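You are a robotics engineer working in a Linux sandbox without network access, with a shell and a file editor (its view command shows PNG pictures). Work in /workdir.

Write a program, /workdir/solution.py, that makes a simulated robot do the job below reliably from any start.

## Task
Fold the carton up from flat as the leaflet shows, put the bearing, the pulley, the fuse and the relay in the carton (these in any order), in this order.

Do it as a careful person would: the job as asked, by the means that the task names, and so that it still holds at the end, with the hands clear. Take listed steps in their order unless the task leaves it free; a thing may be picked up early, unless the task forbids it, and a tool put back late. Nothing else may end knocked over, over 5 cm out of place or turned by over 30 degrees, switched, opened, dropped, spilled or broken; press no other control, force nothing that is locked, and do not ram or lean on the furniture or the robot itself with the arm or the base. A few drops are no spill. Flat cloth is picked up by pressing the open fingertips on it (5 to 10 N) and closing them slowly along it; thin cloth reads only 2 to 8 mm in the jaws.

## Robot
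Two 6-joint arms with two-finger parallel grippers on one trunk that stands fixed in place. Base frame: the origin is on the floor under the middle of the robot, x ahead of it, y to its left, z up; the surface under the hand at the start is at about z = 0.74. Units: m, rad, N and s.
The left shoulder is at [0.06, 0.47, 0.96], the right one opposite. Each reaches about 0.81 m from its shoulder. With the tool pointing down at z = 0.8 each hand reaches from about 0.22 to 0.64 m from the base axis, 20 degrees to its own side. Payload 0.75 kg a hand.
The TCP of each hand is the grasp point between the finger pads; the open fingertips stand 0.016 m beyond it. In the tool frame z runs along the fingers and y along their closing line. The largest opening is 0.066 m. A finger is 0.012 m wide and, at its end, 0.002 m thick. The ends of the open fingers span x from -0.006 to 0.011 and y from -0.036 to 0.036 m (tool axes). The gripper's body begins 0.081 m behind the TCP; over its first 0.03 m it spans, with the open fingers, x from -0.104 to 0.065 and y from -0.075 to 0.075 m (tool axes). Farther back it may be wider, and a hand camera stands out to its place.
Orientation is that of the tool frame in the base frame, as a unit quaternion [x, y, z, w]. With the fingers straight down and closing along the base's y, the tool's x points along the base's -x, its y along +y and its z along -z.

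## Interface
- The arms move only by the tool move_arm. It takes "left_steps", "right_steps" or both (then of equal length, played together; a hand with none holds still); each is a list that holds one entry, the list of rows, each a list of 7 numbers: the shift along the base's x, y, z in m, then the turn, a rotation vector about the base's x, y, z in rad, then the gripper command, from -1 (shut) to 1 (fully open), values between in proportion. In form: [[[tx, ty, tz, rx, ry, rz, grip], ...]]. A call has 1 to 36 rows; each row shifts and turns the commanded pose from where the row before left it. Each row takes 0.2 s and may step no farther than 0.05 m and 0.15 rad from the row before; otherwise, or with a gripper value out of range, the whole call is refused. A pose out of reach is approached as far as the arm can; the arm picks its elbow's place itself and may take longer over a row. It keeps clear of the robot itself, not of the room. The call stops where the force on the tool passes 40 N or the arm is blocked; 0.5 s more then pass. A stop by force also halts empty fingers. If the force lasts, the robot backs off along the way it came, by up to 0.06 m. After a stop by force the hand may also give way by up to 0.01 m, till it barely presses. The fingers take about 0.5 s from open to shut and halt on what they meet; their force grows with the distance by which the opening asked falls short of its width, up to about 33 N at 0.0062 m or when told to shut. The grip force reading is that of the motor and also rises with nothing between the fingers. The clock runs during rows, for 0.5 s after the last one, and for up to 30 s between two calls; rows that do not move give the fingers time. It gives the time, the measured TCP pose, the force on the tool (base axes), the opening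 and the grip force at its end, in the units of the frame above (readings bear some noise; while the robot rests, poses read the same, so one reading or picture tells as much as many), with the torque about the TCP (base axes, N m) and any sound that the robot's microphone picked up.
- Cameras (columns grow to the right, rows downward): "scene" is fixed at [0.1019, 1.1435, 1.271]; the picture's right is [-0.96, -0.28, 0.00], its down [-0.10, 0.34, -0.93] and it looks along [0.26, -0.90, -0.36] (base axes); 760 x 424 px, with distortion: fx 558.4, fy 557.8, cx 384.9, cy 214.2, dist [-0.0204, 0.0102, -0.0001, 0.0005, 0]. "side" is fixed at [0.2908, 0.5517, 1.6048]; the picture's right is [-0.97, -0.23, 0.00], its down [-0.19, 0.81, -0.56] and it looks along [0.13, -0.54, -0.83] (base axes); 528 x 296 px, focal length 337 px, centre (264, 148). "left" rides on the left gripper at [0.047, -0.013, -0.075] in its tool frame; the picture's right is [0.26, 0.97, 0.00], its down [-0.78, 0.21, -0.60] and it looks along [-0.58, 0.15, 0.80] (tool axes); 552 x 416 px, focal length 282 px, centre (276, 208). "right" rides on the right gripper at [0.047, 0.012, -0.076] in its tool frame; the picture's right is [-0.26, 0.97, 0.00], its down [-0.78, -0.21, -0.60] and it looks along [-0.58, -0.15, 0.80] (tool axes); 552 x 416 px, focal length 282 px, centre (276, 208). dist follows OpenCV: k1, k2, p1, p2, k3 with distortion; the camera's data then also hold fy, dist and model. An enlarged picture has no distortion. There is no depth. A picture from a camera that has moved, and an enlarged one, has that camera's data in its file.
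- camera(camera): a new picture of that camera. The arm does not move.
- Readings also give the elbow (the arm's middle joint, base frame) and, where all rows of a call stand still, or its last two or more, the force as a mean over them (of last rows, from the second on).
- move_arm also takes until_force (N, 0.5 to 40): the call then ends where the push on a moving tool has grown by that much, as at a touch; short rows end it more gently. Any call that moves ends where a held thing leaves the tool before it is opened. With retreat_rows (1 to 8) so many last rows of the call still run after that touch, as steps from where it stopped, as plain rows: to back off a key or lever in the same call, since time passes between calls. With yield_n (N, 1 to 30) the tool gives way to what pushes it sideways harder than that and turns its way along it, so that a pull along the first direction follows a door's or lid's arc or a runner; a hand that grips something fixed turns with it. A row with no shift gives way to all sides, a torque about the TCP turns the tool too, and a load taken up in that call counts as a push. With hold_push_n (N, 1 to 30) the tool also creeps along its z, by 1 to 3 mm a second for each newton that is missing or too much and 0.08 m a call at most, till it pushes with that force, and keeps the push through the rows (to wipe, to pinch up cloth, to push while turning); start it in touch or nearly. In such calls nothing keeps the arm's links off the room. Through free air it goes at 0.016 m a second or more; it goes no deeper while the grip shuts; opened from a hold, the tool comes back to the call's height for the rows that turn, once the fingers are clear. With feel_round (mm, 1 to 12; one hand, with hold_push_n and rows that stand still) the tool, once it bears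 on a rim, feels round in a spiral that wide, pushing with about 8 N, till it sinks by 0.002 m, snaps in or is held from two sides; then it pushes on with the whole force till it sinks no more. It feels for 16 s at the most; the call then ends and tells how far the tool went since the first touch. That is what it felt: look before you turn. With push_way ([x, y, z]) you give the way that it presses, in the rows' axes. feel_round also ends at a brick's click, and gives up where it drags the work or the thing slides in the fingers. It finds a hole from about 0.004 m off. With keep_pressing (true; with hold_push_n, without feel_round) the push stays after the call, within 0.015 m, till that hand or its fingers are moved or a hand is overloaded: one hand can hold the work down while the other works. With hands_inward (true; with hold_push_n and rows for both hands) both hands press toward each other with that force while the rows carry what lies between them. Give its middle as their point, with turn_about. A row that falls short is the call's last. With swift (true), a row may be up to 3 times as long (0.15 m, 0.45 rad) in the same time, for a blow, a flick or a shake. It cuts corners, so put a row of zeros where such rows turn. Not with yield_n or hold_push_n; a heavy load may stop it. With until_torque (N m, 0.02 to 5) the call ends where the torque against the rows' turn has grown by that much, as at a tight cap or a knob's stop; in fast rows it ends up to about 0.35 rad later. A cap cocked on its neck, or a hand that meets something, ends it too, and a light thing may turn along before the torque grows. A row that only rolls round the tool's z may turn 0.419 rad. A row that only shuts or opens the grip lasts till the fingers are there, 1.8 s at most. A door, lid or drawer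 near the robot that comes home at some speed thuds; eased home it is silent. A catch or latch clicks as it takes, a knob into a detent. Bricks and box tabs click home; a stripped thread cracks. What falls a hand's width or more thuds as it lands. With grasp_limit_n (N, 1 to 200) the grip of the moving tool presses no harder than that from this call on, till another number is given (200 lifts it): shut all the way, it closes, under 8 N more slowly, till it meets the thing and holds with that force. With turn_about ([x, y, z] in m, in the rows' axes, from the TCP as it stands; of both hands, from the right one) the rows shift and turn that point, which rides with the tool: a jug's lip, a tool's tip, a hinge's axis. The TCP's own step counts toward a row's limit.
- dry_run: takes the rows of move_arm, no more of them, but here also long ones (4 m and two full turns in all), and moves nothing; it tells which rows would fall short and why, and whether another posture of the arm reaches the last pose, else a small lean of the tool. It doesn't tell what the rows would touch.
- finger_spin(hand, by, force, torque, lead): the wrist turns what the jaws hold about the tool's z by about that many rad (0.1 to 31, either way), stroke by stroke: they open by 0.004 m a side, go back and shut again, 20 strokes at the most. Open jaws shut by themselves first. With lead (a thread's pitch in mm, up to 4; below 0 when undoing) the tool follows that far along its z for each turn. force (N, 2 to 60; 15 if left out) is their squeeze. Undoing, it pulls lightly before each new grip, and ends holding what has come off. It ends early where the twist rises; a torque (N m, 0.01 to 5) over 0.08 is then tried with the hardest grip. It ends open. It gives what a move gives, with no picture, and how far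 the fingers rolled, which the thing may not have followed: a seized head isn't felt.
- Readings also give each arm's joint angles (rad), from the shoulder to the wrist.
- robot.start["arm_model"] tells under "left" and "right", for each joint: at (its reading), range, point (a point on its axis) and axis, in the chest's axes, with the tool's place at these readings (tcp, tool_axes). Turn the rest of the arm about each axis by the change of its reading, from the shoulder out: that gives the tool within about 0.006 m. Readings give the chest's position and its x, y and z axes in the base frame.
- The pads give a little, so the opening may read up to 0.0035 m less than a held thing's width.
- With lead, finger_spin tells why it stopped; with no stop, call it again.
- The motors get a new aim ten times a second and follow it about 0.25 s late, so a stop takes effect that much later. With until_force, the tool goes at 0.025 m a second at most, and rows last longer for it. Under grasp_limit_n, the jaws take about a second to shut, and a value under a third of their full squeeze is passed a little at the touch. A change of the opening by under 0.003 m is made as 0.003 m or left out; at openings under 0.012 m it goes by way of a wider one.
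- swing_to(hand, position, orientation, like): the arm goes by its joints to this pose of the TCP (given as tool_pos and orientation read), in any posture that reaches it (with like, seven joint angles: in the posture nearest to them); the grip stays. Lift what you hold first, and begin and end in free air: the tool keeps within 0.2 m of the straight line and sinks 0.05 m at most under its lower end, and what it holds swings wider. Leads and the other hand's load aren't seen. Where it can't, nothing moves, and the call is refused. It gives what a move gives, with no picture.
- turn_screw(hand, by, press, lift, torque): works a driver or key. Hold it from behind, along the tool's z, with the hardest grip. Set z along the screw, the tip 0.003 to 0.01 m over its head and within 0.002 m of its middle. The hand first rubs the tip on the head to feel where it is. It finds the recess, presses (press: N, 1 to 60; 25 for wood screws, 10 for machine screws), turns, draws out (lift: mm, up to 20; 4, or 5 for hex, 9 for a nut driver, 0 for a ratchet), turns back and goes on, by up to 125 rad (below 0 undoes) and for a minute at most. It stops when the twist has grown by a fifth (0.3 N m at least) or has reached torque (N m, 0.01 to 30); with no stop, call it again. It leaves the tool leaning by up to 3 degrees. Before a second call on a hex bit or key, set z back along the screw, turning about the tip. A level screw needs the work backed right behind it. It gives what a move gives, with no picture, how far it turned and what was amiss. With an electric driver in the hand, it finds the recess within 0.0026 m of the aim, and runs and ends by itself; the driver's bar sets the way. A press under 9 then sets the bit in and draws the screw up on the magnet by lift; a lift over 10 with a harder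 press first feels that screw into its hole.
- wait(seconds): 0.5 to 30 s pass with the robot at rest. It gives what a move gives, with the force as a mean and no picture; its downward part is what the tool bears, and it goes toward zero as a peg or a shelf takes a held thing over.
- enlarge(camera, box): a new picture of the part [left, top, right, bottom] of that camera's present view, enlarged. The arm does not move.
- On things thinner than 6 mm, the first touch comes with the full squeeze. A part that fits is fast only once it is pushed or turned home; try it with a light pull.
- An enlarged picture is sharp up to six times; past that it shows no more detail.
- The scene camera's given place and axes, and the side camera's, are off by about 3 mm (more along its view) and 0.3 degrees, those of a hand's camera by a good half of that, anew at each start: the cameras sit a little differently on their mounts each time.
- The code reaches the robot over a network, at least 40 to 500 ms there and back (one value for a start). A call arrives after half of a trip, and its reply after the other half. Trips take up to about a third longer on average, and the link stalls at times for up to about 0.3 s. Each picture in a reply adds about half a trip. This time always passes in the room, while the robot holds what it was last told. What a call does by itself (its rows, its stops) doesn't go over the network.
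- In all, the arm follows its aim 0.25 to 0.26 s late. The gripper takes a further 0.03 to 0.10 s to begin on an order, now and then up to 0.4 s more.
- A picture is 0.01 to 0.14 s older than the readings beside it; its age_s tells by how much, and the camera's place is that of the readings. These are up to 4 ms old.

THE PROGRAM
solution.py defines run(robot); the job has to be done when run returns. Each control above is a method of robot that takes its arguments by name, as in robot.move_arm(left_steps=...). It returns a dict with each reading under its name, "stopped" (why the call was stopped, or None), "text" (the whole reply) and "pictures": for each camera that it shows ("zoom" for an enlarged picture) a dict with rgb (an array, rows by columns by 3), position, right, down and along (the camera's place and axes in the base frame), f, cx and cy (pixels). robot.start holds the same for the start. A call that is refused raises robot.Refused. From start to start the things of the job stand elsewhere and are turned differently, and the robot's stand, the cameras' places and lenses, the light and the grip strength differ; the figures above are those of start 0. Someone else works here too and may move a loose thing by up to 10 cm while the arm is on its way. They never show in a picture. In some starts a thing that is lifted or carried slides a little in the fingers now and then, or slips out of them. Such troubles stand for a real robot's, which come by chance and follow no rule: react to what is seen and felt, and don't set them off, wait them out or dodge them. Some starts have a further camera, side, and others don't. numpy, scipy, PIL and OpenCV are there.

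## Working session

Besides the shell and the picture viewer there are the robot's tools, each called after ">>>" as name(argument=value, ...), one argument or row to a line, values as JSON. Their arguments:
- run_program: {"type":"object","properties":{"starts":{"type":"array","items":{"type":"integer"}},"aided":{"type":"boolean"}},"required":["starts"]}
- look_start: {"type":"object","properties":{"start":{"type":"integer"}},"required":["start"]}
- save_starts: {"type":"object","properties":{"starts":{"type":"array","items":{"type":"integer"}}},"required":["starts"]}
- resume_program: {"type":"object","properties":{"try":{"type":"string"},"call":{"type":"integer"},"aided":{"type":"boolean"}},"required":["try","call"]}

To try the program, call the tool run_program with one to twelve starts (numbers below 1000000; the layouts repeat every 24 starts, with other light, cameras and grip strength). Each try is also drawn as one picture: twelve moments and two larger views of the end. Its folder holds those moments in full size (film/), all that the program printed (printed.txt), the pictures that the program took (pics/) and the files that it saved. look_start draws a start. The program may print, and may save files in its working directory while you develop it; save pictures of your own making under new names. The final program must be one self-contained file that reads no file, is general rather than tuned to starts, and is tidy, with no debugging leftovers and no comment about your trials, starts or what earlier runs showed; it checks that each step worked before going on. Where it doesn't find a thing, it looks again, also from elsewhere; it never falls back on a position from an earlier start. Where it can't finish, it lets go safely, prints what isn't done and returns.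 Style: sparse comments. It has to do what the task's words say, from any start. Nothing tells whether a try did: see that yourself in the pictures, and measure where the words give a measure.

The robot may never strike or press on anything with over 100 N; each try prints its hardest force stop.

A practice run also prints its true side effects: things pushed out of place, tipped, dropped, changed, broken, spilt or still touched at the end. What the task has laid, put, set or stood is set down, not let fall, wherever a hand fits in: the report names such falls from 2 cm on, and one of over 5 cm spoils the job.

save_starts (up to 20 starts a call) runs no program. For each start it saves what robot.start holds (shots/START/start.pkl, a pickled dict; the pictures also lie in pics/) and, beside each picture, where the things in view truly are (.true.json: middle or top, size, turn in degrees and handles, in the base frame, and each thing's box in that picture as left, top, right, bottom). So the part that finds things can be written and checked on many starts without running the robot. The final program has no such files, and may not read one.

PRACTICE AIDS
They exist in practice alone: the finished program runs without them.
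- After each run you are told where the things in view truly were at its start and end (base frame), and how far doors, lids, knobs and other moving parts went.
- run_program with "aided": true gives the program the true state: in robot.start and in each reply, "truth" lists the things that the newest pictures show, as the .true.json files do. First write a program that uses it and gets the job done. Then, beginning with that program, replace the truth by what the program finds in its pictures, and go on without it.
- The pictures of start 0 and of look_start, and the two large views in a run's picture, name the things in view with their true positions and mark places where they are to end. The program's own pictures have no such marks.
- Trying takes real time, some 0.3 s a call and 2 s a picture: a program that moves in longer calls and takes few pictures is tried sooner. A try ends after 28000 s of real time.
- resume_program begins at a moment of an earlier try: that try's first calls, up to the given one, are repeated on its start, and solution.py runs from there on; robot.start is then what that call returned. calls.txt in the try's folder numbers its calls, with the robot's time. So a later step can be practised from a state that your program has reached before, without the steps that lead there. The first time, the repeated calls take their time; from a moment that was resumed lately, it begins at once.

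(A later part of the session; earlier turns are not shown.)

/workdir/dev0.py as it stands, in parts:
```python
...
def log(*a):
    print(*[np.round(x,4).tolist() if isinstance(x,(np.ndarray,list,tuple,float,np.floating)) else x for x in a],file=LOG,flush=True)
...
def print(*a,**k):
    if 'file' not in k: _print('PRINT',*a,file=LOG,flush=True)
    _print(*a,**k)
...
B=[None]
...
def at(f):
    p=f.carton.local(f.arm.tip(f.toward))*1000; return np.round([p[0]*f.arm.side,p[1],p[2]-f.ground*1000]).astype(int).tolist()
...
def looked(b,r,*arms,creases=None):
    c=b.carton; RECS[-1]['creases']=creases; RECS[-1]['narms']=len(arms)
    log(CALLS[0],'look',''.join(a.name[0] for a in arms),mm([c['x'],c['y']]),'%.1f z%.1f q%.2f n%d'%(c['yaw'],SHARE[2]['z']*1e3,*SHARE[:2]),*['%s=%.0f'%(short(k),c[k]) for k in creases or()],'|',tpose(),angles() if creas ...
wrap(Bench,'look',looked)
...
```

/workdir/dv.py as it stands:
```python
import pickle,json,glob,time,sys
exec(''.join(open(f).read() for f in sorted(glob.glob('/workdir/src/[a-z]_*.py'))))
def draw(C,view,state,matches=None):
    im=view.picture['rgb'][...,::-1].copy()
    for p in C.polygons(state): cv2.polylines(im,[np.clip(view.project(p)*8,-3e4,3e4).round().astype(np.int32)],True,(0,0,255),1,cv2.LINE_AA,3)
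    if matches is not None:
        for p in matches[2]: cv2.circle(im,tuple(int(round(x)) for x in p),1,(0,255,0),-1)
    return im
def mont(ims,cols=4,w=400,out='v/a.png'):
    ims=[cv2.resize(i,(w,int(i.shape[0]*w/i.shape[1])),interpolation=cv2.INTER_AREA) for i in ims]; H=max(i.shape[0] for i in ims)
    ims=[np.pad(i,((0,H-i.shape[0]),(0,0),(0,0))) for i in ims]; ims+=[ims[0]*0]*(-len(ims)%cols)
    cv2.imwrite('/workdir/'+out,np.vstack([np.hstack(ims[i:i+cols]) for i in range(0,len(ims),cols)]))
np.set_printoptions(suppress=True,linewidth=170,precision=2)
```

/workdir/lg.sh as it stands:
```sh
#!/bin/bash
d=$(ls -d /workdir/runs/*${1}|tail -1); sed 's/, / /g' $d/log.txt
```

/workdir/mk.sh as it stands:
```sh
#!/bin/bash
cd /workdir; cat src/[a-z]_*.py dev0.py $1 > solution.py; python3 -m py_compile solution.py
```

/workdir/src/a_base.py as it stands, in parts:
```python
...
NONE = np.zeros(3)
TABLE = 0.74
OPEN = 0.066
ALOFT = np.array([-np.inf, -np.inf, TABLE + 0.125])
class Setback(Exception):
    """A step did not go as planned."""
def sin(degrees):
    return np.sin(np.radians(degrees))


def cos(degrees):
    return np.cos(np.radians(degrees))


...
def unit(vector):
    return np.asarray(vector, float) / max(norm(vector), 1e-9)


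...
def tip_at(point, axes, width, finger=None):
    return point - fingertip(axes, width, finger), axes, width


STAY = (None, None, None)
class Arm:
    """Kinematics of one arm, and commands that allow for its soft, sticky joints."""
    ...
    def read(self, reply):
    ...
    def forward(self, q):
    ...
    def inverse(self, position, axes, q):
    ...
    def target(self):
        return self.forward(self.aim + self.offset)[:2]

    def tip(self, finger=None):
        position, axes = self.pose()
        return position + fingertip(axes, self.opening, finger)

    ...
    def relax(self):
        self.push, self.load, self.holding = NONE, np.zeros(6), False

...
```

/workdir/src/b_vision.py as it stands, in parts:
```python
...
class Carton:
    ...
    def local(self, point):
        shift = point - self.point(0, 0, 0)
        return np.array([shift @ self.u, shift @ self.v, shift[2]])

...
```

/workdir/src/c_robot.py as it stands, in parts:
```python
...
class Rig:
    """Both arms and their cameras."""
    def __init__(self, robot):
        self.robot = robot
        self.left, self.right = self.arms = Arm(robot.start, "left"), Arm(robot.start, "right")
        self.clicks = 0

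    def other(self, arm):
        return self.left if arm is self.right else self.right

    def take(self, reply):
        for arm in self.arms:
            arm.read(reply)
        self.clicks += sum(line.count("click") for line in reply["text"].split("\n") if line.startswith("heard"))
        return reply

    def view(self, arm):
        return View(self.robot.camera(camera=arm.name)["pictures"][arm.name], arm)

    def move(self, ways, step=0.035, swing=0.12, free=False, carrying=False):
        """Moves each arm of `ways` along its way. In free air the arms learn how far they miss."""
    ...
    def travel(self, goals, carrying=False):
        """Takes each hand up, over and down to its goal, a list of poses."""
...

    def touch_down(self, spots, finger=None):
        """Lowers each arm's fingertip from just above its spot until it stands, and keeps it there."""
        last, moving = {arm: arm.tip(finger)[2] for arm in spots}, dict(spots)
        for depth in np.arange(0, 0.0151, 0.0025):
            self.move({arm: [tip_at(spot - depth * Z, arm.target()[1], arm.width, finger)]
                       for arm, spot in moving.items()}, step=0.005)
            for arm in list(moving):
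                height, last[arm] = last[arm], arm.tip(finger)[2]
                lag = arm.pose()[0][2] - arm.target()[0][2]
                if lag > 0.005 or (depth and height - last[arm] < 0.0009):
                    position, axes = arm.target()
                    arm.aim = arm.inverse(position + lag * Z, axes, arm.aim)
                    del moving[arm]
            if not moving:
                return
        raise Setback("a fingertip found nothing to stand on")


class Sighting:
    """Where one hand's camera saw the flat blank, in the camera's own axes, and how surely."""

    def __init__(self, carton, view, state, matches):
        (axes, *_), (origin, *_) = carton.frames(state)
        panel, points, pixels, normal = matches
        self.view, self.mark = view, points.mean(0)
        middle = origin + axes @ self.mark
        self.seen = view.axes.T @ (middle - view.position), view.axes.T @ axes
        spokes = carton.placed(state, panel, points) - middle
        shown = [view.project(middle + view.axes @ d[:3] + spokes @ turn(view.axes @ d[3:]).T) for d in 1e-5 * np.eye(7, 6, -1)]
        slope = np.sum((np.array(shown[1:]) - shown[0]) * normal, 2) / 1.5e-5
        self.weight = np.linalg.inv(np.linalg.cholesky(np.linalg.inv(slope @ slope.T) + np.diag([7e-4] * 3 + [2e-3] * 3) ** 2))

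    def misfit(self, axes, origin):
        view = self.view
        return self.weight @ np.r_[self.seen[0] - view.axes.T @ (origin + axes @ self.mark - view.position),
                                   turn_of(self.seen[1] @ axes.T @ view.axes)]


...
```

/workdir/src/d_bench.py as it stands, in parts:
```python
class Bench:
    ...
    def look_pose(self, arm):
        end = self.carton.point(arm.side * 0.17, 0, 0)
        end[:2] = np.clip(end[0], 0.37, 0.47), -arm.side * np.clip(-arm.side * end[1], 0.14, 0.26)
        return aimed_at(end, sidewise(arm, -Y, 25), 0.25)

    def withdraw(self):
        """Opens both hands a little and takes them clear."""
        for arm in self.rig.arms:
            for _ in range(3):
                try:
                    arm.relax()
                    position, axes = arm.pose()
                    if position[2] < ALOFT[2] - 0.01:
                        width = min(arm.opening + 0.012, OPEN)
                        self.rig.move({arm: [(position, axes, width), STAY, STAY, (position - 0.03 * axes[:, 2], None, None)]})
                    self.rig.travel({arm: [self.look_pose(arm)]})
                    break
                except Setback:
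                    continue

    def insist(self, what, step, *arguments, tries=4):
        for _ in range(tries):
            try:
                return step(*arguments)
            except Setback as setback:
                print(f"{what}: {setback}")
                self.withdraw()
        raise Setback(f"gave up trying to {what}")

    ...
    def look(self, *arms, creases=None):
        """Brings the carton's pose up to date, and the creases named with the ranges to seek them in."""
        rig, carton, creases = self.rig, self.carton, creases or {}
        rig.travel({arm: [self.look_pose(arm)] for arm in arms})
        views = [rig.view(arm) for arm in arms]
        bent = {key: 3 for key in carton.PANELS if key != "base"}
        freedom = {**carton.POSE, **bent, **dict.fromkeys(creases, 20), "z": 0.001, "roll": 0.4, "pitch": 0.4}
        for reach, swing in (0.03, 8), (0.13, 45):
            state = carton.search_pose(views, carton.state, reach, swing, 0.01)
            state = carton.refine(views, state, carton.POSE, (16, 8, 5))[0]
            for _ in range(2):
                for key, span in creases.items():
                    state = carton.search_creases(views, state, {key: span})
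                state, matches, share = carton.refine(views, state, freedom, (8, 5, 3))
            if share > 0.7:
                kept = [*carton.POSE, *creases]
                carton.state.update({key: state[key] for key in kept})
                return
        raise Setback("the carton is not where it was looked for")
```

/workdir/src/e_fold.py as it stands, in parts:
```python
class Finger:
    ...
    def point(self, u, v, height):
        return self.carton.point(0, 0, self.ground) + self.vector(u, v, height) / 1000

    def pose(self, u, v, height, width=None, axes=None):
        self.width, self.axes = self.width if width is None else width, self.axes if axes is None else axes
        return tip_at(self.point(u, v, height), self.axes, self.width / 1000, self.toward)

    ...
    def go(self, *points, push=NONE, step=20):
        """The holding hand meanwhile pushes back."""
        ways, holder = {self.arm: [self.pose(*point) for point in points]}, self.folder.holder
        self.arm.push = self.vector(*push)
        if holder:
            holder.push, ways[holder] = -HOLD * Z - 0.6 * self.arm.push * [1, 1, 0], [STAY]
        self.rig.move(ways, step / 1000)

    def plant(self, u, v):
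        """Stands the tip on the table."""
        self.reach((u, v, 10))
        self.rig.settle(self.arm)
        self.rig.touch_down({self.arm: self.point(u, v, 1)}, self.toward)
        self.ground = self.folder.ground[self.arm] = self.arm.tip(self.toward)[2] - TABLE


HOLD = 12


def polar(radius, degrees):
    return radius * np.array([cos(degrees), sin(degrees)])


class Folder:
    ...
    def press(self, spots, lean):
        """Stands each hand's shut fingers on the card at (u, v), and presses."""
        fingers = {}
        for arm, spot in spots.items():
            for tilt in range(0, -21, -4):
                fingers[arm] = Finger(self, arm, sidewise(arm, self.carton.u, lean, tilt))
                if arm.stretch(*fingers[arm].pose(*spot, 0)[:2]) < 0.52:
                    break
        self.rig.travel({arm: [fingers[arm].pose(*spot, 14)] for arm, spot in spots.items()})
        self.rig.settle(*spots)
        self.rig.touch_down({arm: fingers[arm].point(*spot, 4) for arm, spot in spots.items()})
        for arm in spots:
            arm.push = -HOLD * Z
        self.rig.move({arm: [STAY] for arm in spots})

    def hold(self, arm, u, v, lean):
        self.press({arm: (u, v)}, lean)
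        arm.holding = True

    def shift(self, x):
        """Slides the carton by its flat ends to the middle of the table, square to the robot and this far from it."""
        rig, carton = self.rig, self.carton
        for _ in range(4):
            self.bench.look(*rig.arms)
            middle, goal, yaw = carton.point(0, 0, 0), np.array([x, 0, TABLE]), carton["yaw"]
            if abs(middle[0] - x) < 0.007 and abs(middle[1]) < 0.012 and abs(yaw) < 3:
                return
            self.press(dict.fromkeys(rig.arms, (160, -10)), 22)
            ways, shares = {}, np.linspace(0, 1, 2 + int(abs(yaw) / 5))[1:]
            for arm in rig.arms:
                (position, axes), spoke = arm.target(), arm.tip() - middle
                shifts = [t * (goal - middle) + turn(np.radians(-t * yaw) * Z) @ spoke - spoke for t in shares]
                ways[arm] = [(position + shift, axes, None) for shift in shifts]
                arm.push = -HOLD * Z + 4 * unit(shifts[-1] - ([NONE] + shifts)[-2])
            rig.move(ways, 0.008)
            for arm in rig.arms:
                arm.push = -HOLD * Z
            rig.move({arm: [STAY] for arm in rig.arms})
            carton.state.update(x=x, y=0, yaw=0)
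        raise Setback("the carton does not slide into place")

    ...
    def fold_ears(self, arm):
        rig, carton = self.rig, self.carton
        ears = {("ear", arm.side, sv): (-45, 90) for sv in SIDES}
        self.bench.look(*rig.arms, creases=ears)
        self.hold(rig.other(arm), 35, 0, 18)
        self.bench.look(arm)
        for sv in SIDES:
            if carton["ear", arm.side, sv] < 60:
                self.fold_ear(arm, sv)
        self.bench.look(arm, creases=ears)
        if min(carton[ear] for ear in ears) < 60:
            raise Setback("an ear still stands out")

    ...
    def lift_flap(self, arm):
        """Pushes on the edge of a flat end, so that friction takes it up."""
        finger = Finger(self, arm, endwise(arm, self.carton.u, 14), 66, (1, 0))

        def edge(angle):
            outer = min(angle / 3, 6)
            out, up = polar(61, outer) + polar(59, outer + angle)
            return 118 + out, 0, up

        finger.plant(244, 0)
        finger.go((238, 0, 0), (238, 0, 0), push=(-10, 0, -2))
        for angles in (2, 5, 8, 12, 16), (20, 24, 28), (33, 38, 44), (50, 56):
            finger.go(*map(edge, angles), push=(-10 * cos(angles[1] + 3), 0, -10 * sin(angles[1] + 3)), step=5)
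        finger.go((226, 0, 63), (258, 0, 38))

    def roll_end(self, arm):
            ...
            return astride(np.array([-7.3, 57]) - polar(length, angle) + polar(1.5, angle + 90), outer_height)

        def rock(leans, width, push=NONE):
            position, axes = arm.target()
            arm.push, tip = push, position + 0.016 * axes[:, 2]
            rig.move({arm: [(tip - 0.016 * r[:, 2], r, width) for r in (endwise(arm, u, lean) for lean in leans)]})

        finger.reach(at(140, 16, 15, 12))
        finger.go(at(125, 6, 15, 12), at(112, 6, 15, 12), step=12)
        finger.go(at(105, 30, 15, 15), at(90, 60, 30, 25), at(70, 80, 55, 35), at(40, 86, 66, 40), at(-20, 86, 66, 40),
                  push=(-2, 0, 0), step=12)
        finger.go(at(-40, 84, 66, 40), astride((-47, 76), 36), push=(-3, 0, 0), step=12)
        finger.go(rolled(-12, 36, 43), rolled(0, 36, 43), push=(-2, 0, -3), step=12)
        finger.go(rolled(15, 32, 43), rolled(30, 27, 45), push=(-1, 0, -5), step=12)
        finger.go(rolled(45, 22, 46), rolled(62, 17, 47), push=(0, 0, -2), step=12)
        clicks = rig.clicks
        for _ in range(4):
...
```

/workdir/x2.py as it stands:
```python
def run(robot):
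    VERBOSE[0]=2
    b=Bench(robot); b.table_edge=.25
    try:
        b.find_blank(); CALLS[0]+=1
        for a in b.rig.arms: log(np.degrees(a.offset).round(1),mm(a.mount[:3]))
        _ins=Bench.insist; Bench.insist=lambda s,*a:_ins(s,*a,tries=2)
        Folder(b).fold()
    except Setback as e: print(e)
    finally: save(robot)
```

```bash
cd /workdir && ./lg.sh
```

```text
cal [0.3 0.3]
cal [0.6 0.7 0.7 1.4]
cal [0.4 1.3 0.8 1.5 0.8 1.7]
cal [0.3 1.6 0.9 1.8 0.8 2.1 0.9 1.6]
cal [0.4 1.1 1.0 1.7 0.7 2.0 1.1 1.7 1.2 1.7]
[2.5 0.2 -0.2 -5.2 -2.9 2.3] [-1 0 1]
[-0.1 -0.2 0.3 0.9 -0.6 -2.6] [-2 -1 2]
== 16 raise the front wall
19 look lr [415 -15] 1.4 z0.4 q0.98 n434 | c=[412 -15] 2 
  press l z5.7 F[-4 1 17] r0.42 r z3.7 F[-3 -4 20] r0.41
28 look lr [423 -6] 1.4 z0.6 q0.98 n431 | c=[420 -5] 2 
31 look lr [423 -6] 1.4 z0.5 q0.98 n430 fw=-0 rfe=0 | c=[420 -5] 2 
  press l z6.0 F[-2 0 14] r0.38
40 look r [424 -7] 1.4 z0.4 q0.98 n203 | c=[421 -6] 2 
  plant [191 -98 0] ground 6.3 F 4
    [186 -100 0] at [172 -104 4] w66 [-2 -4 -2] 16 
    [184 -100 17] at [168 -102 28] w66 [1 1 -8] 15 
    [179 -100 31] at [166 -103 39] w66 [0 0 -6] 15 
    [168 -100 48] at [158 -104 54] w66 [1 -1 -6] 16 
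    [205 -100 40] at [204 -96 48] w66 [6 6 -4] 15 
51 lift_ear right -1  | 
53 look r [424 -7] 1.5 z0.4 q0.98 n203 rfe=0 | c=[422 -7] 2 
PRINT raise the front wall: the ear slipped off the finger
59 look lr [425 -8] 1.4 z0.5 q0.98 n427 | c=[422 -7] 2 
62 look lr [425 -7] 1.4 z0.5 q0.98 n428 fw=-1 rfe=0 | c=[422 -7] 2 
  press l z6.0 F[-2 2 16] r0.38
71 look r [425 -8] 1.5 z0.4 q0.97 n203 | c=[423 -8] 2 
  plant [192 -100 0] ground -0.7 F 16
    [186 -100 0] at [189 -95 1] w66 [-6 -18 3] 22 
    [184 -100 17] at [186 -94 20] w66 [-2 -12 -5] 22 rfe=16
    [179 -100 31] at [180 -94 36] w66 [0 -10 -1] 22 rfe=30
    [168 -100 48] at [166 -95 53] w66 [1 -7 0] 21 rfe=47
    [205 -100 40] at [204 -95 45] w66 [6 5 -4] 18 rfe=19
86 lift_ear right -1  | rfe=19
88 look r [428 -7] 2.3 z0.2 q0.97 n200 rfe=19 | c=[425 -6] 3 rfe=19
    [166 -105 7] at [166 -104 8] w66 [-4 -4 4] 16 rfe=22
94 pull_wall right -1  | fw=17 rfe=23
97 look lr [431 -5] 5.9 z0.3 q0.97 n417 fw=17 rfe=23 | c=[428 -4] 7 fw=17 rfe=23
    [171 -91 1] at [171 -90 4] w0 [0 -2 10]  fw=12
    [163 -82 31] at [165 -82 31] w0 [0 0 -6]  fw=12 rfe=10
100 flatten_ear right -1  | fw=12 rfe=10
102 look r [431 -5] 5.6 z0.2 q0.99 n193 fw=14 rfe=10 | c=[428 -5] 6 fw=12 rfe=10
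  press l z6.9 F[1 -2 11] r0.51
    [-40 -131 9] at [-41 -134 9] w66 [-6 -6 4] 12 fw=12 rfe=10
    [-40 -125 23] at [-43 -127 25] w61 [-7 -1 -6] 12 fw=30 rfe=10
    [-40 -116 34] at [-44 -121 34] w55 [-7 0 -8] 13 fw=40 rfe=10
    [-40 -105 42] at [-44 -108 44] w49 [-7 0 -6] 13 fw=56 rfe=10
    [-40 -86 48] at [-42 -85 51] w46 [-10 -5 3] 13 fw=82 rfe=10
    [-40 -71 50] at [-41 -71 51] w46 [-11 -6 3] 12 fw=97 rfe=10
    [-40 -59 47] at [-42 -60 50] w46 [-12 -6 6] 15 fw=110 rfe=10
    [-40 -49 41] at [-39 -48 41] w46 [-9 -4 6] 12 fw=127
    [-40 -41 35] at [-34 -46 29] w46 [-12 -9 14] 12 fw=140 lfe=-8 rfe=-7
    [-40 -36 29] at [-34 -41 24] w46 [-14 -15 26] 12 fw=148 lfe=-28 rfe=-29
    [-40 -33 23] at [-34 -37 16] w47 [-15 -18 26] 14 fw=161 lfe=-76 rfe=-76
    [-40 -31 18] at [-37 -32 16] w46 [-16 -18 25] 10 fw=161 lfe=-78 rfe=-78
    [-40 -100 48] at [-41 -101 47] w45 [7 9 -6] 16 fw=87 lfe=-39 rfe=-39
124 overfold_wall right -1 -40  | fw=87 lfe=-39 rfe=-39
127 look lr [437 -1] 4.6 z1.9 q0.96 n468 fw=86 rfe=-38 lfe=-38 | c=[434 0] 5 fw=87 lfe=-39 rfe=-39
== 127 raise the back wall
130 look lr [437 -1] 4.5 z2.0 q0.96 n457 | c=[434 0] 5 
  press l z5.7 F[-4 4 24] r0.42 r z4.0 F[3 2 15] r0.45
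142 look lr [398 -2] 1.2 z1.0 q0.96 n466 | c=[395 -1] 2 
  press l z5.8 F[1 0 15] r0.40 r z3.7 F[-3 -2 16] r0.40
153 look lr [391 1] 0.7 z1.2 q0.95 n466 | c=[388 1] 1 
156 look lr [391 1] 0.6 z1.3 q0.96 n462 bw=-1 rbe=-1 | c=[388 1] 1 fw=87 lfe=-39 rfe=-39
  press l z6.1 F[-1 0 6] r0.50
164 look r [390 1] 0.8 z1.0 q0.96 n214 | c=[387 1] 2 
  plant [193 102 0] ground -0.2 F 12
    [186 100 0] at [184 100 1] w66 [-9 -15 3] 10 fw=87 lfe=-39 rfe=-39
    [184 100 17] at [181 101 19] w66 [2 -7 -4] 8 fw=87 lfe=-39 rbe=15 rfe=-39
    [179 100 31] at [176 101 31] w66 [1 -6 -2] 7 fw=87 lfe=-39 rbe=26 rfe=-39
    [168 100 48] at [166 100 47] w66 [0 -5 -2] 8 fw=87 lfe=-39 rbe=40 rfe=-39
    [205 100 40] at [206 103 41] w66 [12 8 -4] 7 fw=87 lfe=-39 rbe=15 rfe=-39
176 lift_ear right 1  | fw=87 lfe=-39 rbe=15 rfe=-39
178 look r [390 3] 1.0 z1.0 q0.96 n210 rbe=14 | c=[387 3] 2 fw=87 lfe=-39 rbe=15 rfe=-39
    [166 105 7] at [166 103 7] w66 [-8 -4 4] 7 fw=87 lfe=-39 rbe=19 rfe=-39
184 pull_wall right 1  | bw=27 fw=87 lfe=-39 rbe=24 rfe=-38
187 look lr [388 5] -2.0 z1.4 q0.95 n440 bw=25 rbe=24 | c=[385 5] -1 bw=27 fw=87 lfe=-39 rbe=24 rfe=-38
    [171 91 3] at [169 91 5] w0 [-9 -4 6]  bw=19 fw=87 lfe=-39 rfe=-38
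    [163 78 31] at [163 77 30] w0 [8 5 -6]  bw=19 fw=87 lfe=-39 rbe=8 rfe=-38
190 flatten_ear right 1  | bw=19 fw=87 lfe=-39 rbe=8 rfe=-38
192 look r [388 5] -1.7 z0.6 q0.95 n212 bw=18 rbe=8 | c=[385 5] -1 bw=19 fw=87 lfe=-39 rbe=8 rfe=-38
  press r z1.9 F[1 1 4] r0.51
    [80 129 10] at [82 131 6] w66 [15 -7 -6] 4 bw=20 fw=86 lfe=-39 rbe=8 rfe=-38
    [80 125 21] at [82 123 20] w62 [8 -2 -5] 6 bw=35 fw=86 lfe=-39 rbe=8 rfe=-38
    [80 116 32] at [82 114 30] w56 [16 -6 -6] 6 bw=49 fw=86 lfe=-39 rbe=8 rfe=-38
    [80 105 41] at [82 104 38] w50 [17 -5 -6] 5 bw=61 fw=86 lfe=-39 rbe=8 rfe=-38
    [80 86 48] at [83 85 45] w45 [17 -6 -4] 7 bw=81 fw=86 lfe=-39 rbe=8 rfe=-38
    [80 71 50] at [82 71 46] w46 [17 -5 -7] 7 bw=100 fw=86 lfe=-39 rbe=8 rfe=-38
    [80 59 47] at [83 62 45] w46 [18 -6 -7] 10 bw=112 fw=86 lfe=-39 rbe=8 rfe=-38
    [80 49 41] at [85 55 41] w46 [16 -4 -5] 7 bw=120 fw=86 lfe=-39 rbe=8 rfe=-38 row=-4
    [80 41 35] at [83 42 34] w45 [12 -1 2] 9 bw=135 fw=86 lfe=-39 rfe=-38
    [80 36 29] at [82 41 30] w44 [5 4 20] 7 bw=140 fw=86 lbe=-9 lfe=-39 rbe=-9 rfe=-38
    [80 33 23] at [83 38 27] w44 [4 4 22] 7 bw=146 fw=86 lbe=-25 lfe=-39 rbe=-26 rfe=-38
    [80 31 18] at [82 36 22] w44 [5 4 24] 7 bw=154 fw=86 lbe=-51 lfe=-39 rbe=-51 rfe=-38
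    [80 100 48] at [84 102 47] w44 [-11 5 3] 8 bw=84 fw=86 lbe=-30 lfe=-39 rbe=-31 rfe=-38
212 overfold_wall left 1 80  | bw=84 fw=86 lbe=-30 lfe=-39 rbe=-31 rfe=-38
215 look lr [383 5] -0.6 z1.7 q0.96 n516 bw=84 rbe=-30 lbe=-29 | c=[380 5] 0 bw=84 fw=86 lbe=-30 lfe=-39 rbe=-31 rfe=-38
== 215 slide the carton onto the table
218 look lr [383 5] -0.5 z1.7 q0.94 n517 | c=[380 5] 0 
== 218 fold the left ears in
221 look lr [383 5] -0.5 z1.5 q0.94 n513 lfe=-37 lbe=-28 | c=[380 5] 0 bw=84 fw=86 lbe=-30 lfe=-39 rbe=-31 rfe=-38
  press r z2.2 F[2 3 6] r0.49
230 look l [383 4] -0.6 z1.2 q0.95 n262 | c=[380 5] 0 
    [144 -35 36] at [145 -34 36] w0 [7 -6 -5] 6 bw=84 fw=83 lbe=-30 lfe=80 rbe=-31 rfe=-38
232 fold_ear left -1  | bw=84 fw=83 lbe=-30 lfe=80 rbe=-31 rfe=-38
    [144 36 37] at [145 37 35] w0 [10 -6 -5] 6 bw=82 fw=83 lbe=79 lfe=80 rbe=-31 rfe=-38
234 fold_ear left 1  | bw=82 fw=83 lbe=79 lfe=80 rbe=-31 rfe=-38
236 look l [383 5] -0.6 z1.3 q0.95 n248 lfe=85 lbe=95 | c=[380 5] 0 bw=82 fw=83 lbe=79 lfe=80 rbe=-31 rfe=-38
== 236 fold the right ears in
239 look lr [382 3] -0.6 z1.1 q0.94 n451 rfe=-36 rbe=-30 | c=[379 4] 0 bw=82 fw=83 lbe=79 lfe=80 rbe=-31 rfe=-38
  press l z6.2 F[1 -2 4] r0.49
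247 look r [382 4] -0.5 z1.1 q0.97 n176 | c=[379 4] 0 
    [144 -35 36] at [143 -33 37] w0 [7 7 -4] 4 bw=82 fw=83 lbe=79 lfe=80 rbe=-31 rfe=79
249 fold_ear right -1  | bw=82 fw=83 lbe=79 lfe=80 rbe=-31 rfe=79
    [144 36 37] at [143 37 37] w0 [8 7 -5] 6 bw=78 fw=83 lbe=79 lfe=80 rbe=79 rfe=79
251 fold_ear right 1  | bw=78 fw=83 lbe=79 lfe=80 rbe=79 rfe=79
253 look r [381 3] -0.5 z0.8 q0.99 n164 rfe=85 rbe=85 | c=[379 4] 0 bw=78 fw=83 lbe=79 lfe=80 rbe=79 rfe=79
== 253 roll the left end over
256 look lr [381 5] -0.6 z0.5 q0.95 n376 | c=[379 5] 0 
  press r z2.0 F[3 5 4] r0.49
265 look l [382 6] -0.3 z0.7 q0.99 n183 lwt=4 | c=[378 5] 0 bw=78 fw=83 lbe=79 lfe=80 rbe=79 rfe=79
  plant [245 1 0] ground 1.3 F 12
    [238 0 0] at [236 -1 0] w66 [-7 11 2] 7 bw=78 fw=83 lbe=79 lfe=80 rbe=79 rfe=79
    [234 0 27] at [230 -1 27] w66 [-1 5 -7] 8 bw=78 fw=83 lbe=79 lfe=80 liw=6 low=7 lwt=7 rbe=79 rfe=79
    [228 0 39] at [226 -2 38] w66 [-1 5 -6] 6 bw=78 fw=83 lbe=79 lfe=80 liw=9 low=9 lwt=10 rbe=79 rfe=79
    [217 0 52] at [221 -2 47] w66 [-3 7 -4] 6 bw=78 fw=83 lbe=79 lfe=80 liw=14 low=10 lwt=14 rbe=79 rfe=79
    [206 0 58] at [213 -1 53] w66 [-2 6 -3] 7 bw=78 fw=83 lbe=79 lfe=80 liw=15 low=7 lwt=26 rbe=79 rfe=79
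    [258 0 38] at [259 2 39] w66 [0 -1 4] 6 bw=78 fw=83 lbe=79 lfe=80 lwt=6 rbe=79 rfe=79
277 lift_flap left  | bw=78 fw=83 lbe=79 lfe=80 lwt=6 rbe=79 rfe=79
279 look l [381 2] -0.4 z1.0 q0.99 n182 lwt=7 | c=[378 1] 0 bw=78 fw=83 lbe=79 lfe=80 lwt=6 rbe=79 rfe=79
PRINT roll the left end over: the end slipped off the finger
285 look lr [382 1] -0.4 z0.8 q0.96 n364 | c=[379 1] 1 
  press r z2.1 F[-5 -5 17] r0.49
295 look l [383 3] -0.2 z1.1 q0.99 n183 lwt=8 | c=[379 2] 1 bw=78 fw=83 lbe=79 lfe=80 lwt=6 rbe=79 rfe=79
  plant [243 1 0] ground 7.4 F 3
    [238 0 0] at [237 -1 2] w66 [-7 12 0] 19 bw=78 fw=83 lbe=79 lfe=80 lwt=7 rbe=79 rfe=79
    [234 0 27] at [217 -4 36] w66 [1 0 -7] 18 bw=78 fw=83 lbe=79 lfe=80 lwt=10 rbe=79 rfe=79
    [228 0 39] at [214 -5 45] w66 [0 0 -6] 17 bw=78 fw=83 lbe=79 lfe=80 lwt=10 rbe=79 rfe=79
    [217 0 52] at [206 -6 55] w66 [-1 0 -5] 18 bw=78 fw=83 lbe=79 lfe=80 lwt=10 rbe=79 rfe=79
    [206 0 58] at [201 -4 61] w66 [-2 1 -4] 17 bw=78 fw=83 lbe=79 lfe=80 lwt=10 rbe=79 rfe=79
    [258 0 38] at [257 3 45] w66 [2 -1 4] 17 bw=78 fw=83 lbe=79 lfe=80 lwt=10 rbe=79 rfe=79
306 lift_flap left  | bw=78 fw=83 lbe=79 lfe=80 lwt=10 rbe=79 rfe=79
308 look l [383 2] -0.2 z0.8 q0.98 n174 lwt=11 | c=[380 2] 1 bw=78 fw=83 lbe=79 lfe=80 lwt=10 rbe=79 rfe=79
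    [85 -76 43] at [86 -79 47] w0 [-15 15 12] 17 bw=78 fw=92 lbe=79 lfe=80 lwt=10 rbe=79 rfe=79
    [85 -100 43] at [85 -98 45] w0 [7 -7 -5] 17 bw=78 fw=88 lbe=79 lfe=80 lwt=10 rbe=79 rfe=79
311 right_wall left -1  | bw=78 fw=88 lbe=79 lfe=80 lwt=10 rbe=79 rfe=79
    [85 76 43] at [87 79 43] w0 [15 -10 -4] 18 bw=92 fw=88 lbe=79 lfe=80 lwt=9 rbe=79 rfe=78
    [85 100 43] at [86 101 44] w0 [-10 6 1] 16 bw=85 fw=88 lbe=79 lfe=80 lwt=9 rbe=79 rfe=78
314 right_wall left 1  | bw=85 fw=88 lbe=79 lfe=80 lwt=9 rbe=79 rfe=78
316 look l [381 0] 0.8 z-0.4 q0.87 n168 fw=86 bw=83 | c=[378 2] 2 bw=85 fw=88 lbe=79 lfe=80 lwt=9 rbe=79 rfe=78
    [230 0 6] at [242 1 2] w14 [-11 11 3] 17 bw=85 fw=88 lbe=79 lfe=80 lwt=8 rbe=79 rfe=78
    [98 0 86] at [96 -1 86] w66 [-6 5 3] 19 bw=85 fw=88 lbe=79 lfe=80 lwt=8 rbe=79 rfe=78
    [71 0 76] at [68 -3 78] w62 [-6 5 2] 18 bw=85 fw=88 lbe=79 lfe=80 lwt=8 rbe=79 rfe=78
    [68 0 58] at [67 -3 56] w55 [-7 6 1] 18 bw=85 fw=88 lbe=79 lfe=79 lwt=8 rbe=79 rfe=78
    [71 0 36] at [73 -3 31] w48 [-7 6 2] 19 bw=85 fw=88 lbe=79 lfe=73 lwt=8 rbe=79 rfe=78
    [87 0 16] at [89 -1 15] w31 [-7 7 1] 17 bw=85 fw=88 lbe=76 lfe=73 lwt=8 rbe=79 rfe=78
STOP 329 stopped in row 1 (left hand): the arm was blocked (hand on the other arm); the commanded pose is now the measured one
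PRINT roll the left end over: stopped in row 1 (left hand): the arm was blocked (hand on the other arm)
STOP 331 stopped in row 4 (left hand): the force on the tool passed its limit at 40 N (the readings are from after the stop); the commanded pose is now the measured one
STOP 333 stopped in row 4 (left hand): the force on the tool passed its limit at 40 N (the readings are from after the stop); the commanded pose is now the measured one
STOP 335 stopped in row 4 (left hand): the force on the tool passed its limit at 40 N (the readings are from after the stop); the commanded pose is now the measured one
PRINT gave up trying to roll the left end over
```

```bash
cd /workdir && cat > ed.py <<'E'
def sub(f,old,new,n=1):
    p='/workdir/'+f; s=open(p).read(); assert s.count(old)>=1,('missing',old[:60]); assert n==0 or s.count(old)==n,(s.count(old),old[:60]); open(p,'w').write(s.replace(old,new))
def between(f,a,b,new):
    p='/workdir/'+f; s=open(p).read(); i=s.index(a); j=s.index(b,i) if b else len(s); open(p,'w').write(s[:i]+new+s[j:])
E
python3 - <<'E'
from ed import *
between('src/c_robot.py','    def touch_down','class Sighting','''    def touch_down(self, spots, force, finger=None):
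        """Lowers each fingertip onto its spot until the force reads this much, and keeps that up as the arm's load."""
        depths = dict.fromkeys(spots, 0.0)
        while depths:
            if max(depths.values()) > 0.022:
                raise Setback("a fingertip found nothing to stand on")
            self.move({arm: [tip_at(spots[arm] - depth * Z, arm.target()[1], arm.width, finger)]
                       for arm, depth in depths.items()}, step=0.005)
            depths = {arm: depth + np.clip((force - arm.force[2]) / 4000, 0.001, 0.003)
                      for arm, depth in depths.items() if arm.force[2] < force - 2}
        for arm in spots:
            position, axes = arm.target()
            standing = arm.inverse(np.r_[position[:2], arm.pose()[0][2]], axes, arm.aim)
            arm.aim, arm.load = standing, arm.aim - standing


''')
sub('src/c_robot.py','''        self.clicks = 0
''','''        self.clicks, self.views = 0, {}
''')
sub('src/c_robot.py','''            arm.read(reply)
''','''            arm.read(reply)
        self.views.clear()
''')
sub('src/d_bench.py','''        rig.travel({arm: [self.look_pose(arm)] for arm in arms})
        views = [rig.view(arm) for arm in arms]
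''','''        if not set(arms) <= set(rig.views):
            rig.travel({arm: [self.look_pose(arm)] for arm in arms})
            rig.views = {arm: rig.view(arm) for arm in arms}
        views = [rig.views[arm] for arm in arms]
''')
between('src/d_bench.py','    def withdraw','    def insist','''    def withdraw(self):
        """Opens the hands a little and takes them clear, by turns in case they are in each other's way."""
        waiting = list(self.rig.arms)
        for arm in self.rig.arms * 4:
            if arm not in waiting:
                continue
            try:
                arm.relax()
                position, axes = arm.pose()
                if position[2] < ALOFT[2] - 0.01:
                    back = position - 0.03 * axes[:, 2]
                    self.rig.move({arm: [(position, axes, min(arm.opening + 0.012, OPEN)), STAY, STAY, (back, None, None)]})
                self.rig.travel({arm: [self.look_pose(arm)]})
                waiting.remove(arm)
            except Setback:
                continue

''')
f='src/e_fold.py'
sub(f,"holder.push, ways[holder] = -HOLD * Z - 0.6 * self.arm.push * [1, 1, 0], [STAY]","holder.push, ways[holder] = -0.6 * self.arm.push * [1, 1, 0], [STAY]")
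sub(f,'''        self.rig.touch_down({self.arm: self.point(u, v, 1)}, self.toward)
''','''        self.rig.touch_down({self.arm: self.point(u, v, 0)}, 15, self.toward)
        self.arm.relax()
''')
sub(f,'''HOLD = 12


''','')
sub(f,"range(0, -21, -4)","0, -4, -8")
sub(f,'''        self.rig.touch_down({arm: fingers[arm].point(*spot, 4) for arm, spot in spots.items()})
        for arm in spots:
            arm.push = -HOLD * Z
        self.rig.move({arm: [STAY] for arm in spots})
''','''        self.rig.touch_down({arm: fingers[arm].point(*spot, 2) for arm, spot in spots.items()}, 18)
''')
sub(f,'''                arm.push = -HOLD * Z + 4 * unit(shifts[-1] - ([NONE] + shifts)[-2])
            rig.move(ways, 0.008)
            for arm in rig.arms:
                arm.push = -HOLD * Z
            rig.move({arm: [STAY] for arm in rig.arms})
''','''                arm.push = 4 * unit(shifts[-1] - ([NONE] + shifts)[-2])
            rig.move(ways, 0.008)
            rig.move({arm: [(way[-1][0] + (way[-1][0] - arm.pose()[0]) * [1, 1, 0], None, None)] for arm, way in ways.items()}, 0.004)
''')
sub(f,"abs(middle[0] - x) < 0.007 and abs(middle[1]) < 0.012 and abs(yaw) < 3","abs(middle[0] - x) < 0.008 and abs(middle[1]) < 0.015 and abs(yaw) < 4")
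sub(f,"self.hold(rig.other(arm), 35, 0, 18)","self.hold(rig.other(arm), 47, 0, 23)",2)
sub(f,'''        def edge(angle):
            outer = min(angle / 3, 6)
            out, up = polar(61, outer) + polar(59, outer + angle)
''','''        def edge(angle):
            outer = min(angle / 3, 6)
            out, up = polar(61, outer) + polar(np.interp(angle, [44, 60], [59, 54]), outer + angle)
''')
sub(f,'''(33, 38, 44), (50, 56):
            finger.go(*map(edge, angles), push=(-10 * cos(angles[1] + 3), 0, -10 * sin(angles[1] + 3)), step=5)
        finger.go((226, 0, 63), (258, 0, 38))''','''(33, 38, 44):
            finger.go(*map(edge, angles), push=(-10 * cos(angles[1] + 3), 0, -10 * sin(angles[1] + 3)), step=5)
        finger.go(*map(edge, (50, 56, 64, 72)), push=(-7, 0, -3), step=5)
        finger.go((226, 0, 60), (258, 0, 38))''')
sub(f,"finger.go(at(125, 6, 15, 12), at(112, 6, 15, 12), step=12)","finger.go(at(128, 5, 15, 12), at(110, 5, 15, 12), step=12)")
E
cat >> dev0.py <<'E'
_move=Rig.move
def rmove(s,ways,*a,**k):
    _move(s,ways,*a,**k)
    if VERBOSE[0] and sys._getframe(1).f_code.co_name=='rock':
        a=list(ways)[0]; c=B[0].carton; p=c.local(a.tip())*1000; z=a.pose()[1][:,2]
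        log('    rock',[round(p[0]*a.side),round(p[2])],'lean %.0f w%.1f'%(np.degrees(np.arcsin(-a.side*z@c.u)),a.opening*1e3),a.force.round().astype(int).tolist(),angles())
Rig.move=rmove
_angles=angles; LASTA=[set()]
def angles(full=False):
    now=_angles().split(); 
    if full: LASTA[0]=set(now); return ' '.join(now)
    gone=[n+'=0' for n in {x.split('=')[0] for x in LASTA[0]}-{x.split('=')[0] for x in now}]
    out=[x for x in now if x not in LASTA[0]]+gone; LASTA[0]=set(now); return ' '.join(out)
E
sed -i "s/'|',tpose(),angles() if creases else '')/'|',tpose(),angles(True) if creases else '')/" dev0.py; ./mk.sh x2.py
```

```text
(no output)
```

>>> run_program(
  starts=[4],
  aided=true,
)

```text
start 4: the program ran to its end; ended at 300 s after 196 calls; force stops 0; side effects: none; picture: runs/044_start4/film.png
truly, at the start (base frame, m): carton middle [0.412, -0.015, 0.741], turned -88.0 degrees; bearing middle [0.458, 0.274, 0.75], turned 107.0 degrees; carton inside top [0.416, -0.014, 0.743], turned -88.0 degrees; pulley middle [0.488, 0.381, 0.755], turned 166.0 degrees; fuse middle [0.283, -0.354, 0.754], turned 149.0 degrees; relay middle [0.627, -0.362, 0.756], turned 27.0 degrees; carton left front ear middle [0.302, 0.131, 0.741], turned to 0.0 degrees (shut 90.0, open 0.0); carton left outer wall middle [0.407, 0.133, 0.741], turned to 0.0 degrees (shut 90.0, open 0.0); carton left wall top middle [0.405, 0.165, 0.741], turned to 0.0 degrees (shut 90.0, open 0.0); carton left inner wall middle [0.404, 0.197, 0.741], turned to 0.0 degrees (shut 90.0, open 0.0); carton right front ear middle [0.314, -0.168, 0.741], turned to 0.0 degrees (shut 90.0, open 0.0); carton front wall middle [0.307, -0.019, 0.741], turned to 0.0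 degrees (shut 90.0, open 0.0); carton right outer wall middle [0.418, -0.162, 0.741], turned to 0.0 degrees (shut 90.0, open 0.0); carton right wall top middle [0.42, -0.194, 0.741], turned to 0.0 degrees (shut 90.0, open 0.0); carton right inner wall middle [0.421, -0.226, 0.741], turned to 0.0 degrees (shut 90.0, open 0.0); carton left back ear middle [0.511, 0.139, 0.741], turned to 0.0 degrees (shut 90.0, open 0.0)
truly, at the end (base frame, m): carton middle [0.392, 0.011, 0.741], turned -91.0 degrees; bearing middle [0.459, 0.274, 0.75], turned 108.0 degrees; carton inside top [0.396, 0.011, 0.743], turned -91.0 degrees; pulley middle [0.488, 0.381, 0.755], turned 166.0 degrees; fuse middle [0.283, -0.354, 0.754], turned 149.0 degrees; relay middle [0.627, -0.362, 0.756], turned 27.0 degrees; carton left inner wall middle [0.394, 0.223, 0.742], turned to 0.0 degrees (shut 90.0, open 0.0); carton right inner wall middle [0.389, -0.201, 0.742], turned to 0.6 degrees (shut 90.0, open 0.0); carton left wall top middle [0.393, 0.191, 0.742], turned to 0.4 degrees (shut 90.0, open 0.0); carton right wall top middle [0.39, -0.169, 0.742], turned to 0.3 degrees (shut 90.0, open 0.0); carton left outer wall middle [0.393, 0.159, 0.742], turned to 0.0 degrees (shut 90.0, open 0.0); carton left front ear middle [0.294, 0.156, 0.767], turned to -34.0 degrees (shut 90.0, open 0.0); carton right outer wall middle [0.39, -0.136, 0.742], turned to 0.1 degrees (shut 90.0, open 0.0); carton left back ear middle [0.496, 0.16, 0.751], turned to -0.0 degrees (shut 90.0, open 0.0); carton right front ear middle [0.292, -0.132, 0.767], turned to -33.4 degrees (shut 90.0, open 0.0); carton right back ear middle [0.491, -0.139, 0.756], turned to 9.0 degrees (shut 90.0, open 0.0)
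truly, parts that move: carton left front ear turns from 90 (shut) to 0 (open) degrees: 0 at the start, -71.4 to 0.5 on the way, -34 at the end; carton left outer wall turns from 90 (shut) to 0 (open) degrees: 0 at the start, -0.1 to 0.9 on the way, 0 at the end; carton left wall top turns from 90 (shut) to 0 (open) degrees: 0 at the start, 0 to 0.6 on the way, 0.4 at the end; carton left inner wall turns from 90 (shut) to 0 (open) degrees: 0 at the start, 0 to 0.1 on the way, 0 at the end; carton right front ear turns from 90 (shut) to 0 (open) degrees: 0 at the start, -71.4 to 47.8 on the way, -33.4 at the end; carton front wall turns from 90 (shut) to 0 (open) degrees: 0 at the start, 0 to 159.7 on the way, 83.6 at the end; carton right outer wall turns from 90 (shut) to 0 (open) degrees: 0 at the start, -1.7 to 0.3 on the way, 0.1 at the end; carton right wall top turns from 90 (shut) to 0 (open) degrees: 0 at the start, -0.1 to 0.5 on the way, 0.3 at the end
raise the back wall: a fingertip found nothing to stand on
raise the back wall: a fingertip found nothing to stand on
gave up trying to raise the back wall
```

```bash
cd /workdir && ./lg.sh | grep -v '^    \[' | tail -32; cat > tr.py <<'E'
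from dv import *
run,h,a,b=sys.argv[1:5]
D=pickle.load(open(glob.glob(f'runs/{run}*')[0]+'/recs.pkl','rb')); A=Arm(D['start'],h); A.offset=[r['off'] for r in D['recs'] if r['h']==h][-1]
for t in D['trace']:
    if t[0]==h and int(a)<=t[9]<=int(b):
        p,R,J,_=A.forward(t[4]+A.offset); g=A.forward(t[3]+A.offset)[0]; c=t[2][0]+p-A.forward(t[4])[0]
        print(t[9],'%.1f'%t[1],'tcp',((p-TABLE*Z)*1e3).round(1),'aim-',((g-p)*1e3).round(1),'cmd-',((c-p)*1e3).round(1),'F',t[8][:3].round(0),'hd',t[5].astype(int),'bias',(t[6]*1e3).round().astype(int),'w%.1f'%(t[10]*1e3))
E
```

```text
40 look r [428 3] -0.8 z0.3 q0.98 n207 | c=[426 4] 0 
  plant [191 -101 0] ground -0.6 F 16
49 lift_ear right -1  | 
51 look r [431 3] -0.3 z0.1 q0.98 n203 rfe=17 | c=[428 4] 1 rfe=17
57 pull_wall right -1  | fw=17
60 look lr [433 3] 3.7 z0.5 q0.95 n412 fw=16 rfe=23 | c=[430 4] 5 fw=17 rfe=22
63 flatten_ear right -1  | 
65 look r [433 3] 3.5 z0.1 q0.97 n196 fw=14 rfe=10 | c=[430 4] 4 fw=12 rfe=10
  press l z6.9 F[-10 9 16] r0.51
88 overfold_wall right -1 -40  | 
91 look lr [445 2] 2.0 z1.8 q0.95 n471 fw=84 rfe=-33 lfe=-33 | c=[442 3] 3 fw=84 lfe=-34 rfe=-34
== 91 raise the back wall
91 look lr [445 2] 2.0 z1.8 q0.94 n472 | c=[442 3] 3 
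  press l z5.8 F[-4 5 16] r0.43 r z4.3 F[-8 -6 15] r0.45
105 look lr [402 -1] 1.3 z1.4 q0.96 n474 | c=[399 0] 2 
  press l z5.7 F[-8 6 16] r0.40 r z3.7 F[-8 -8 16] r0.41
117 look lr [395 -1] 0.6 z1.4 q0.97 n468 | c=[392 0] 1 
117 look lr [395 -1] 0.6 z1.4 q0.97 n468 bw=-1 rbe=-1 | c=[392 0] 1 fw=84 lfe=-34 rfe=-34
  press l z5.7 F[-10 7 16] r0.51
125 look r [396 -2] 0.3 z1.3 q0.96 n228 | c=[393 -2] 1 
  plant [190 102 0] ground 0.1 F 15
140 lift_ear right 1  | 
142 look r [397 -3] 0.0 z1.1 q0.92 n221 rbe=16 | c=[394 -3] 1 fw=84 lfe=-34 rbe=18 rfe=-34
148 pull_wall right 1  | bw=26 rbe=24 rfe=-33
151 look lr [393 -3] -2.1 z1.3 q0.93 n457 bw=25 rbe=24 | c=[390 -3] -1 bw=26 fw=84 lfe=-34 rbe=24 rfe=-33
154 flatten_ear right 1  | 
156 look r [394 -3] -1.5 z0.7 q0.97 n220 bw=19 rbe=8 | c=[391 -3] -1 bw=19 fw=84 lfe=-34 rbe=8 rfe=-33
PRINT raise the back wall: a fingertip found nothing to stand on
178 look lr [394 4] -1.5 z1.2 q0.94 n460 | c=[391 5] -1 
178 look lr [394 4] -1.5 z1.1 q0.94 n462 bw=19 rbe=9 | c=[391 5] -1 bw=19 fw=84 lfe=-34 rbe=9 rfe=-33
PRINT raise the back wall: a fingertip found nothing to stand on
PRINT gave up trying to raise the back wall
```

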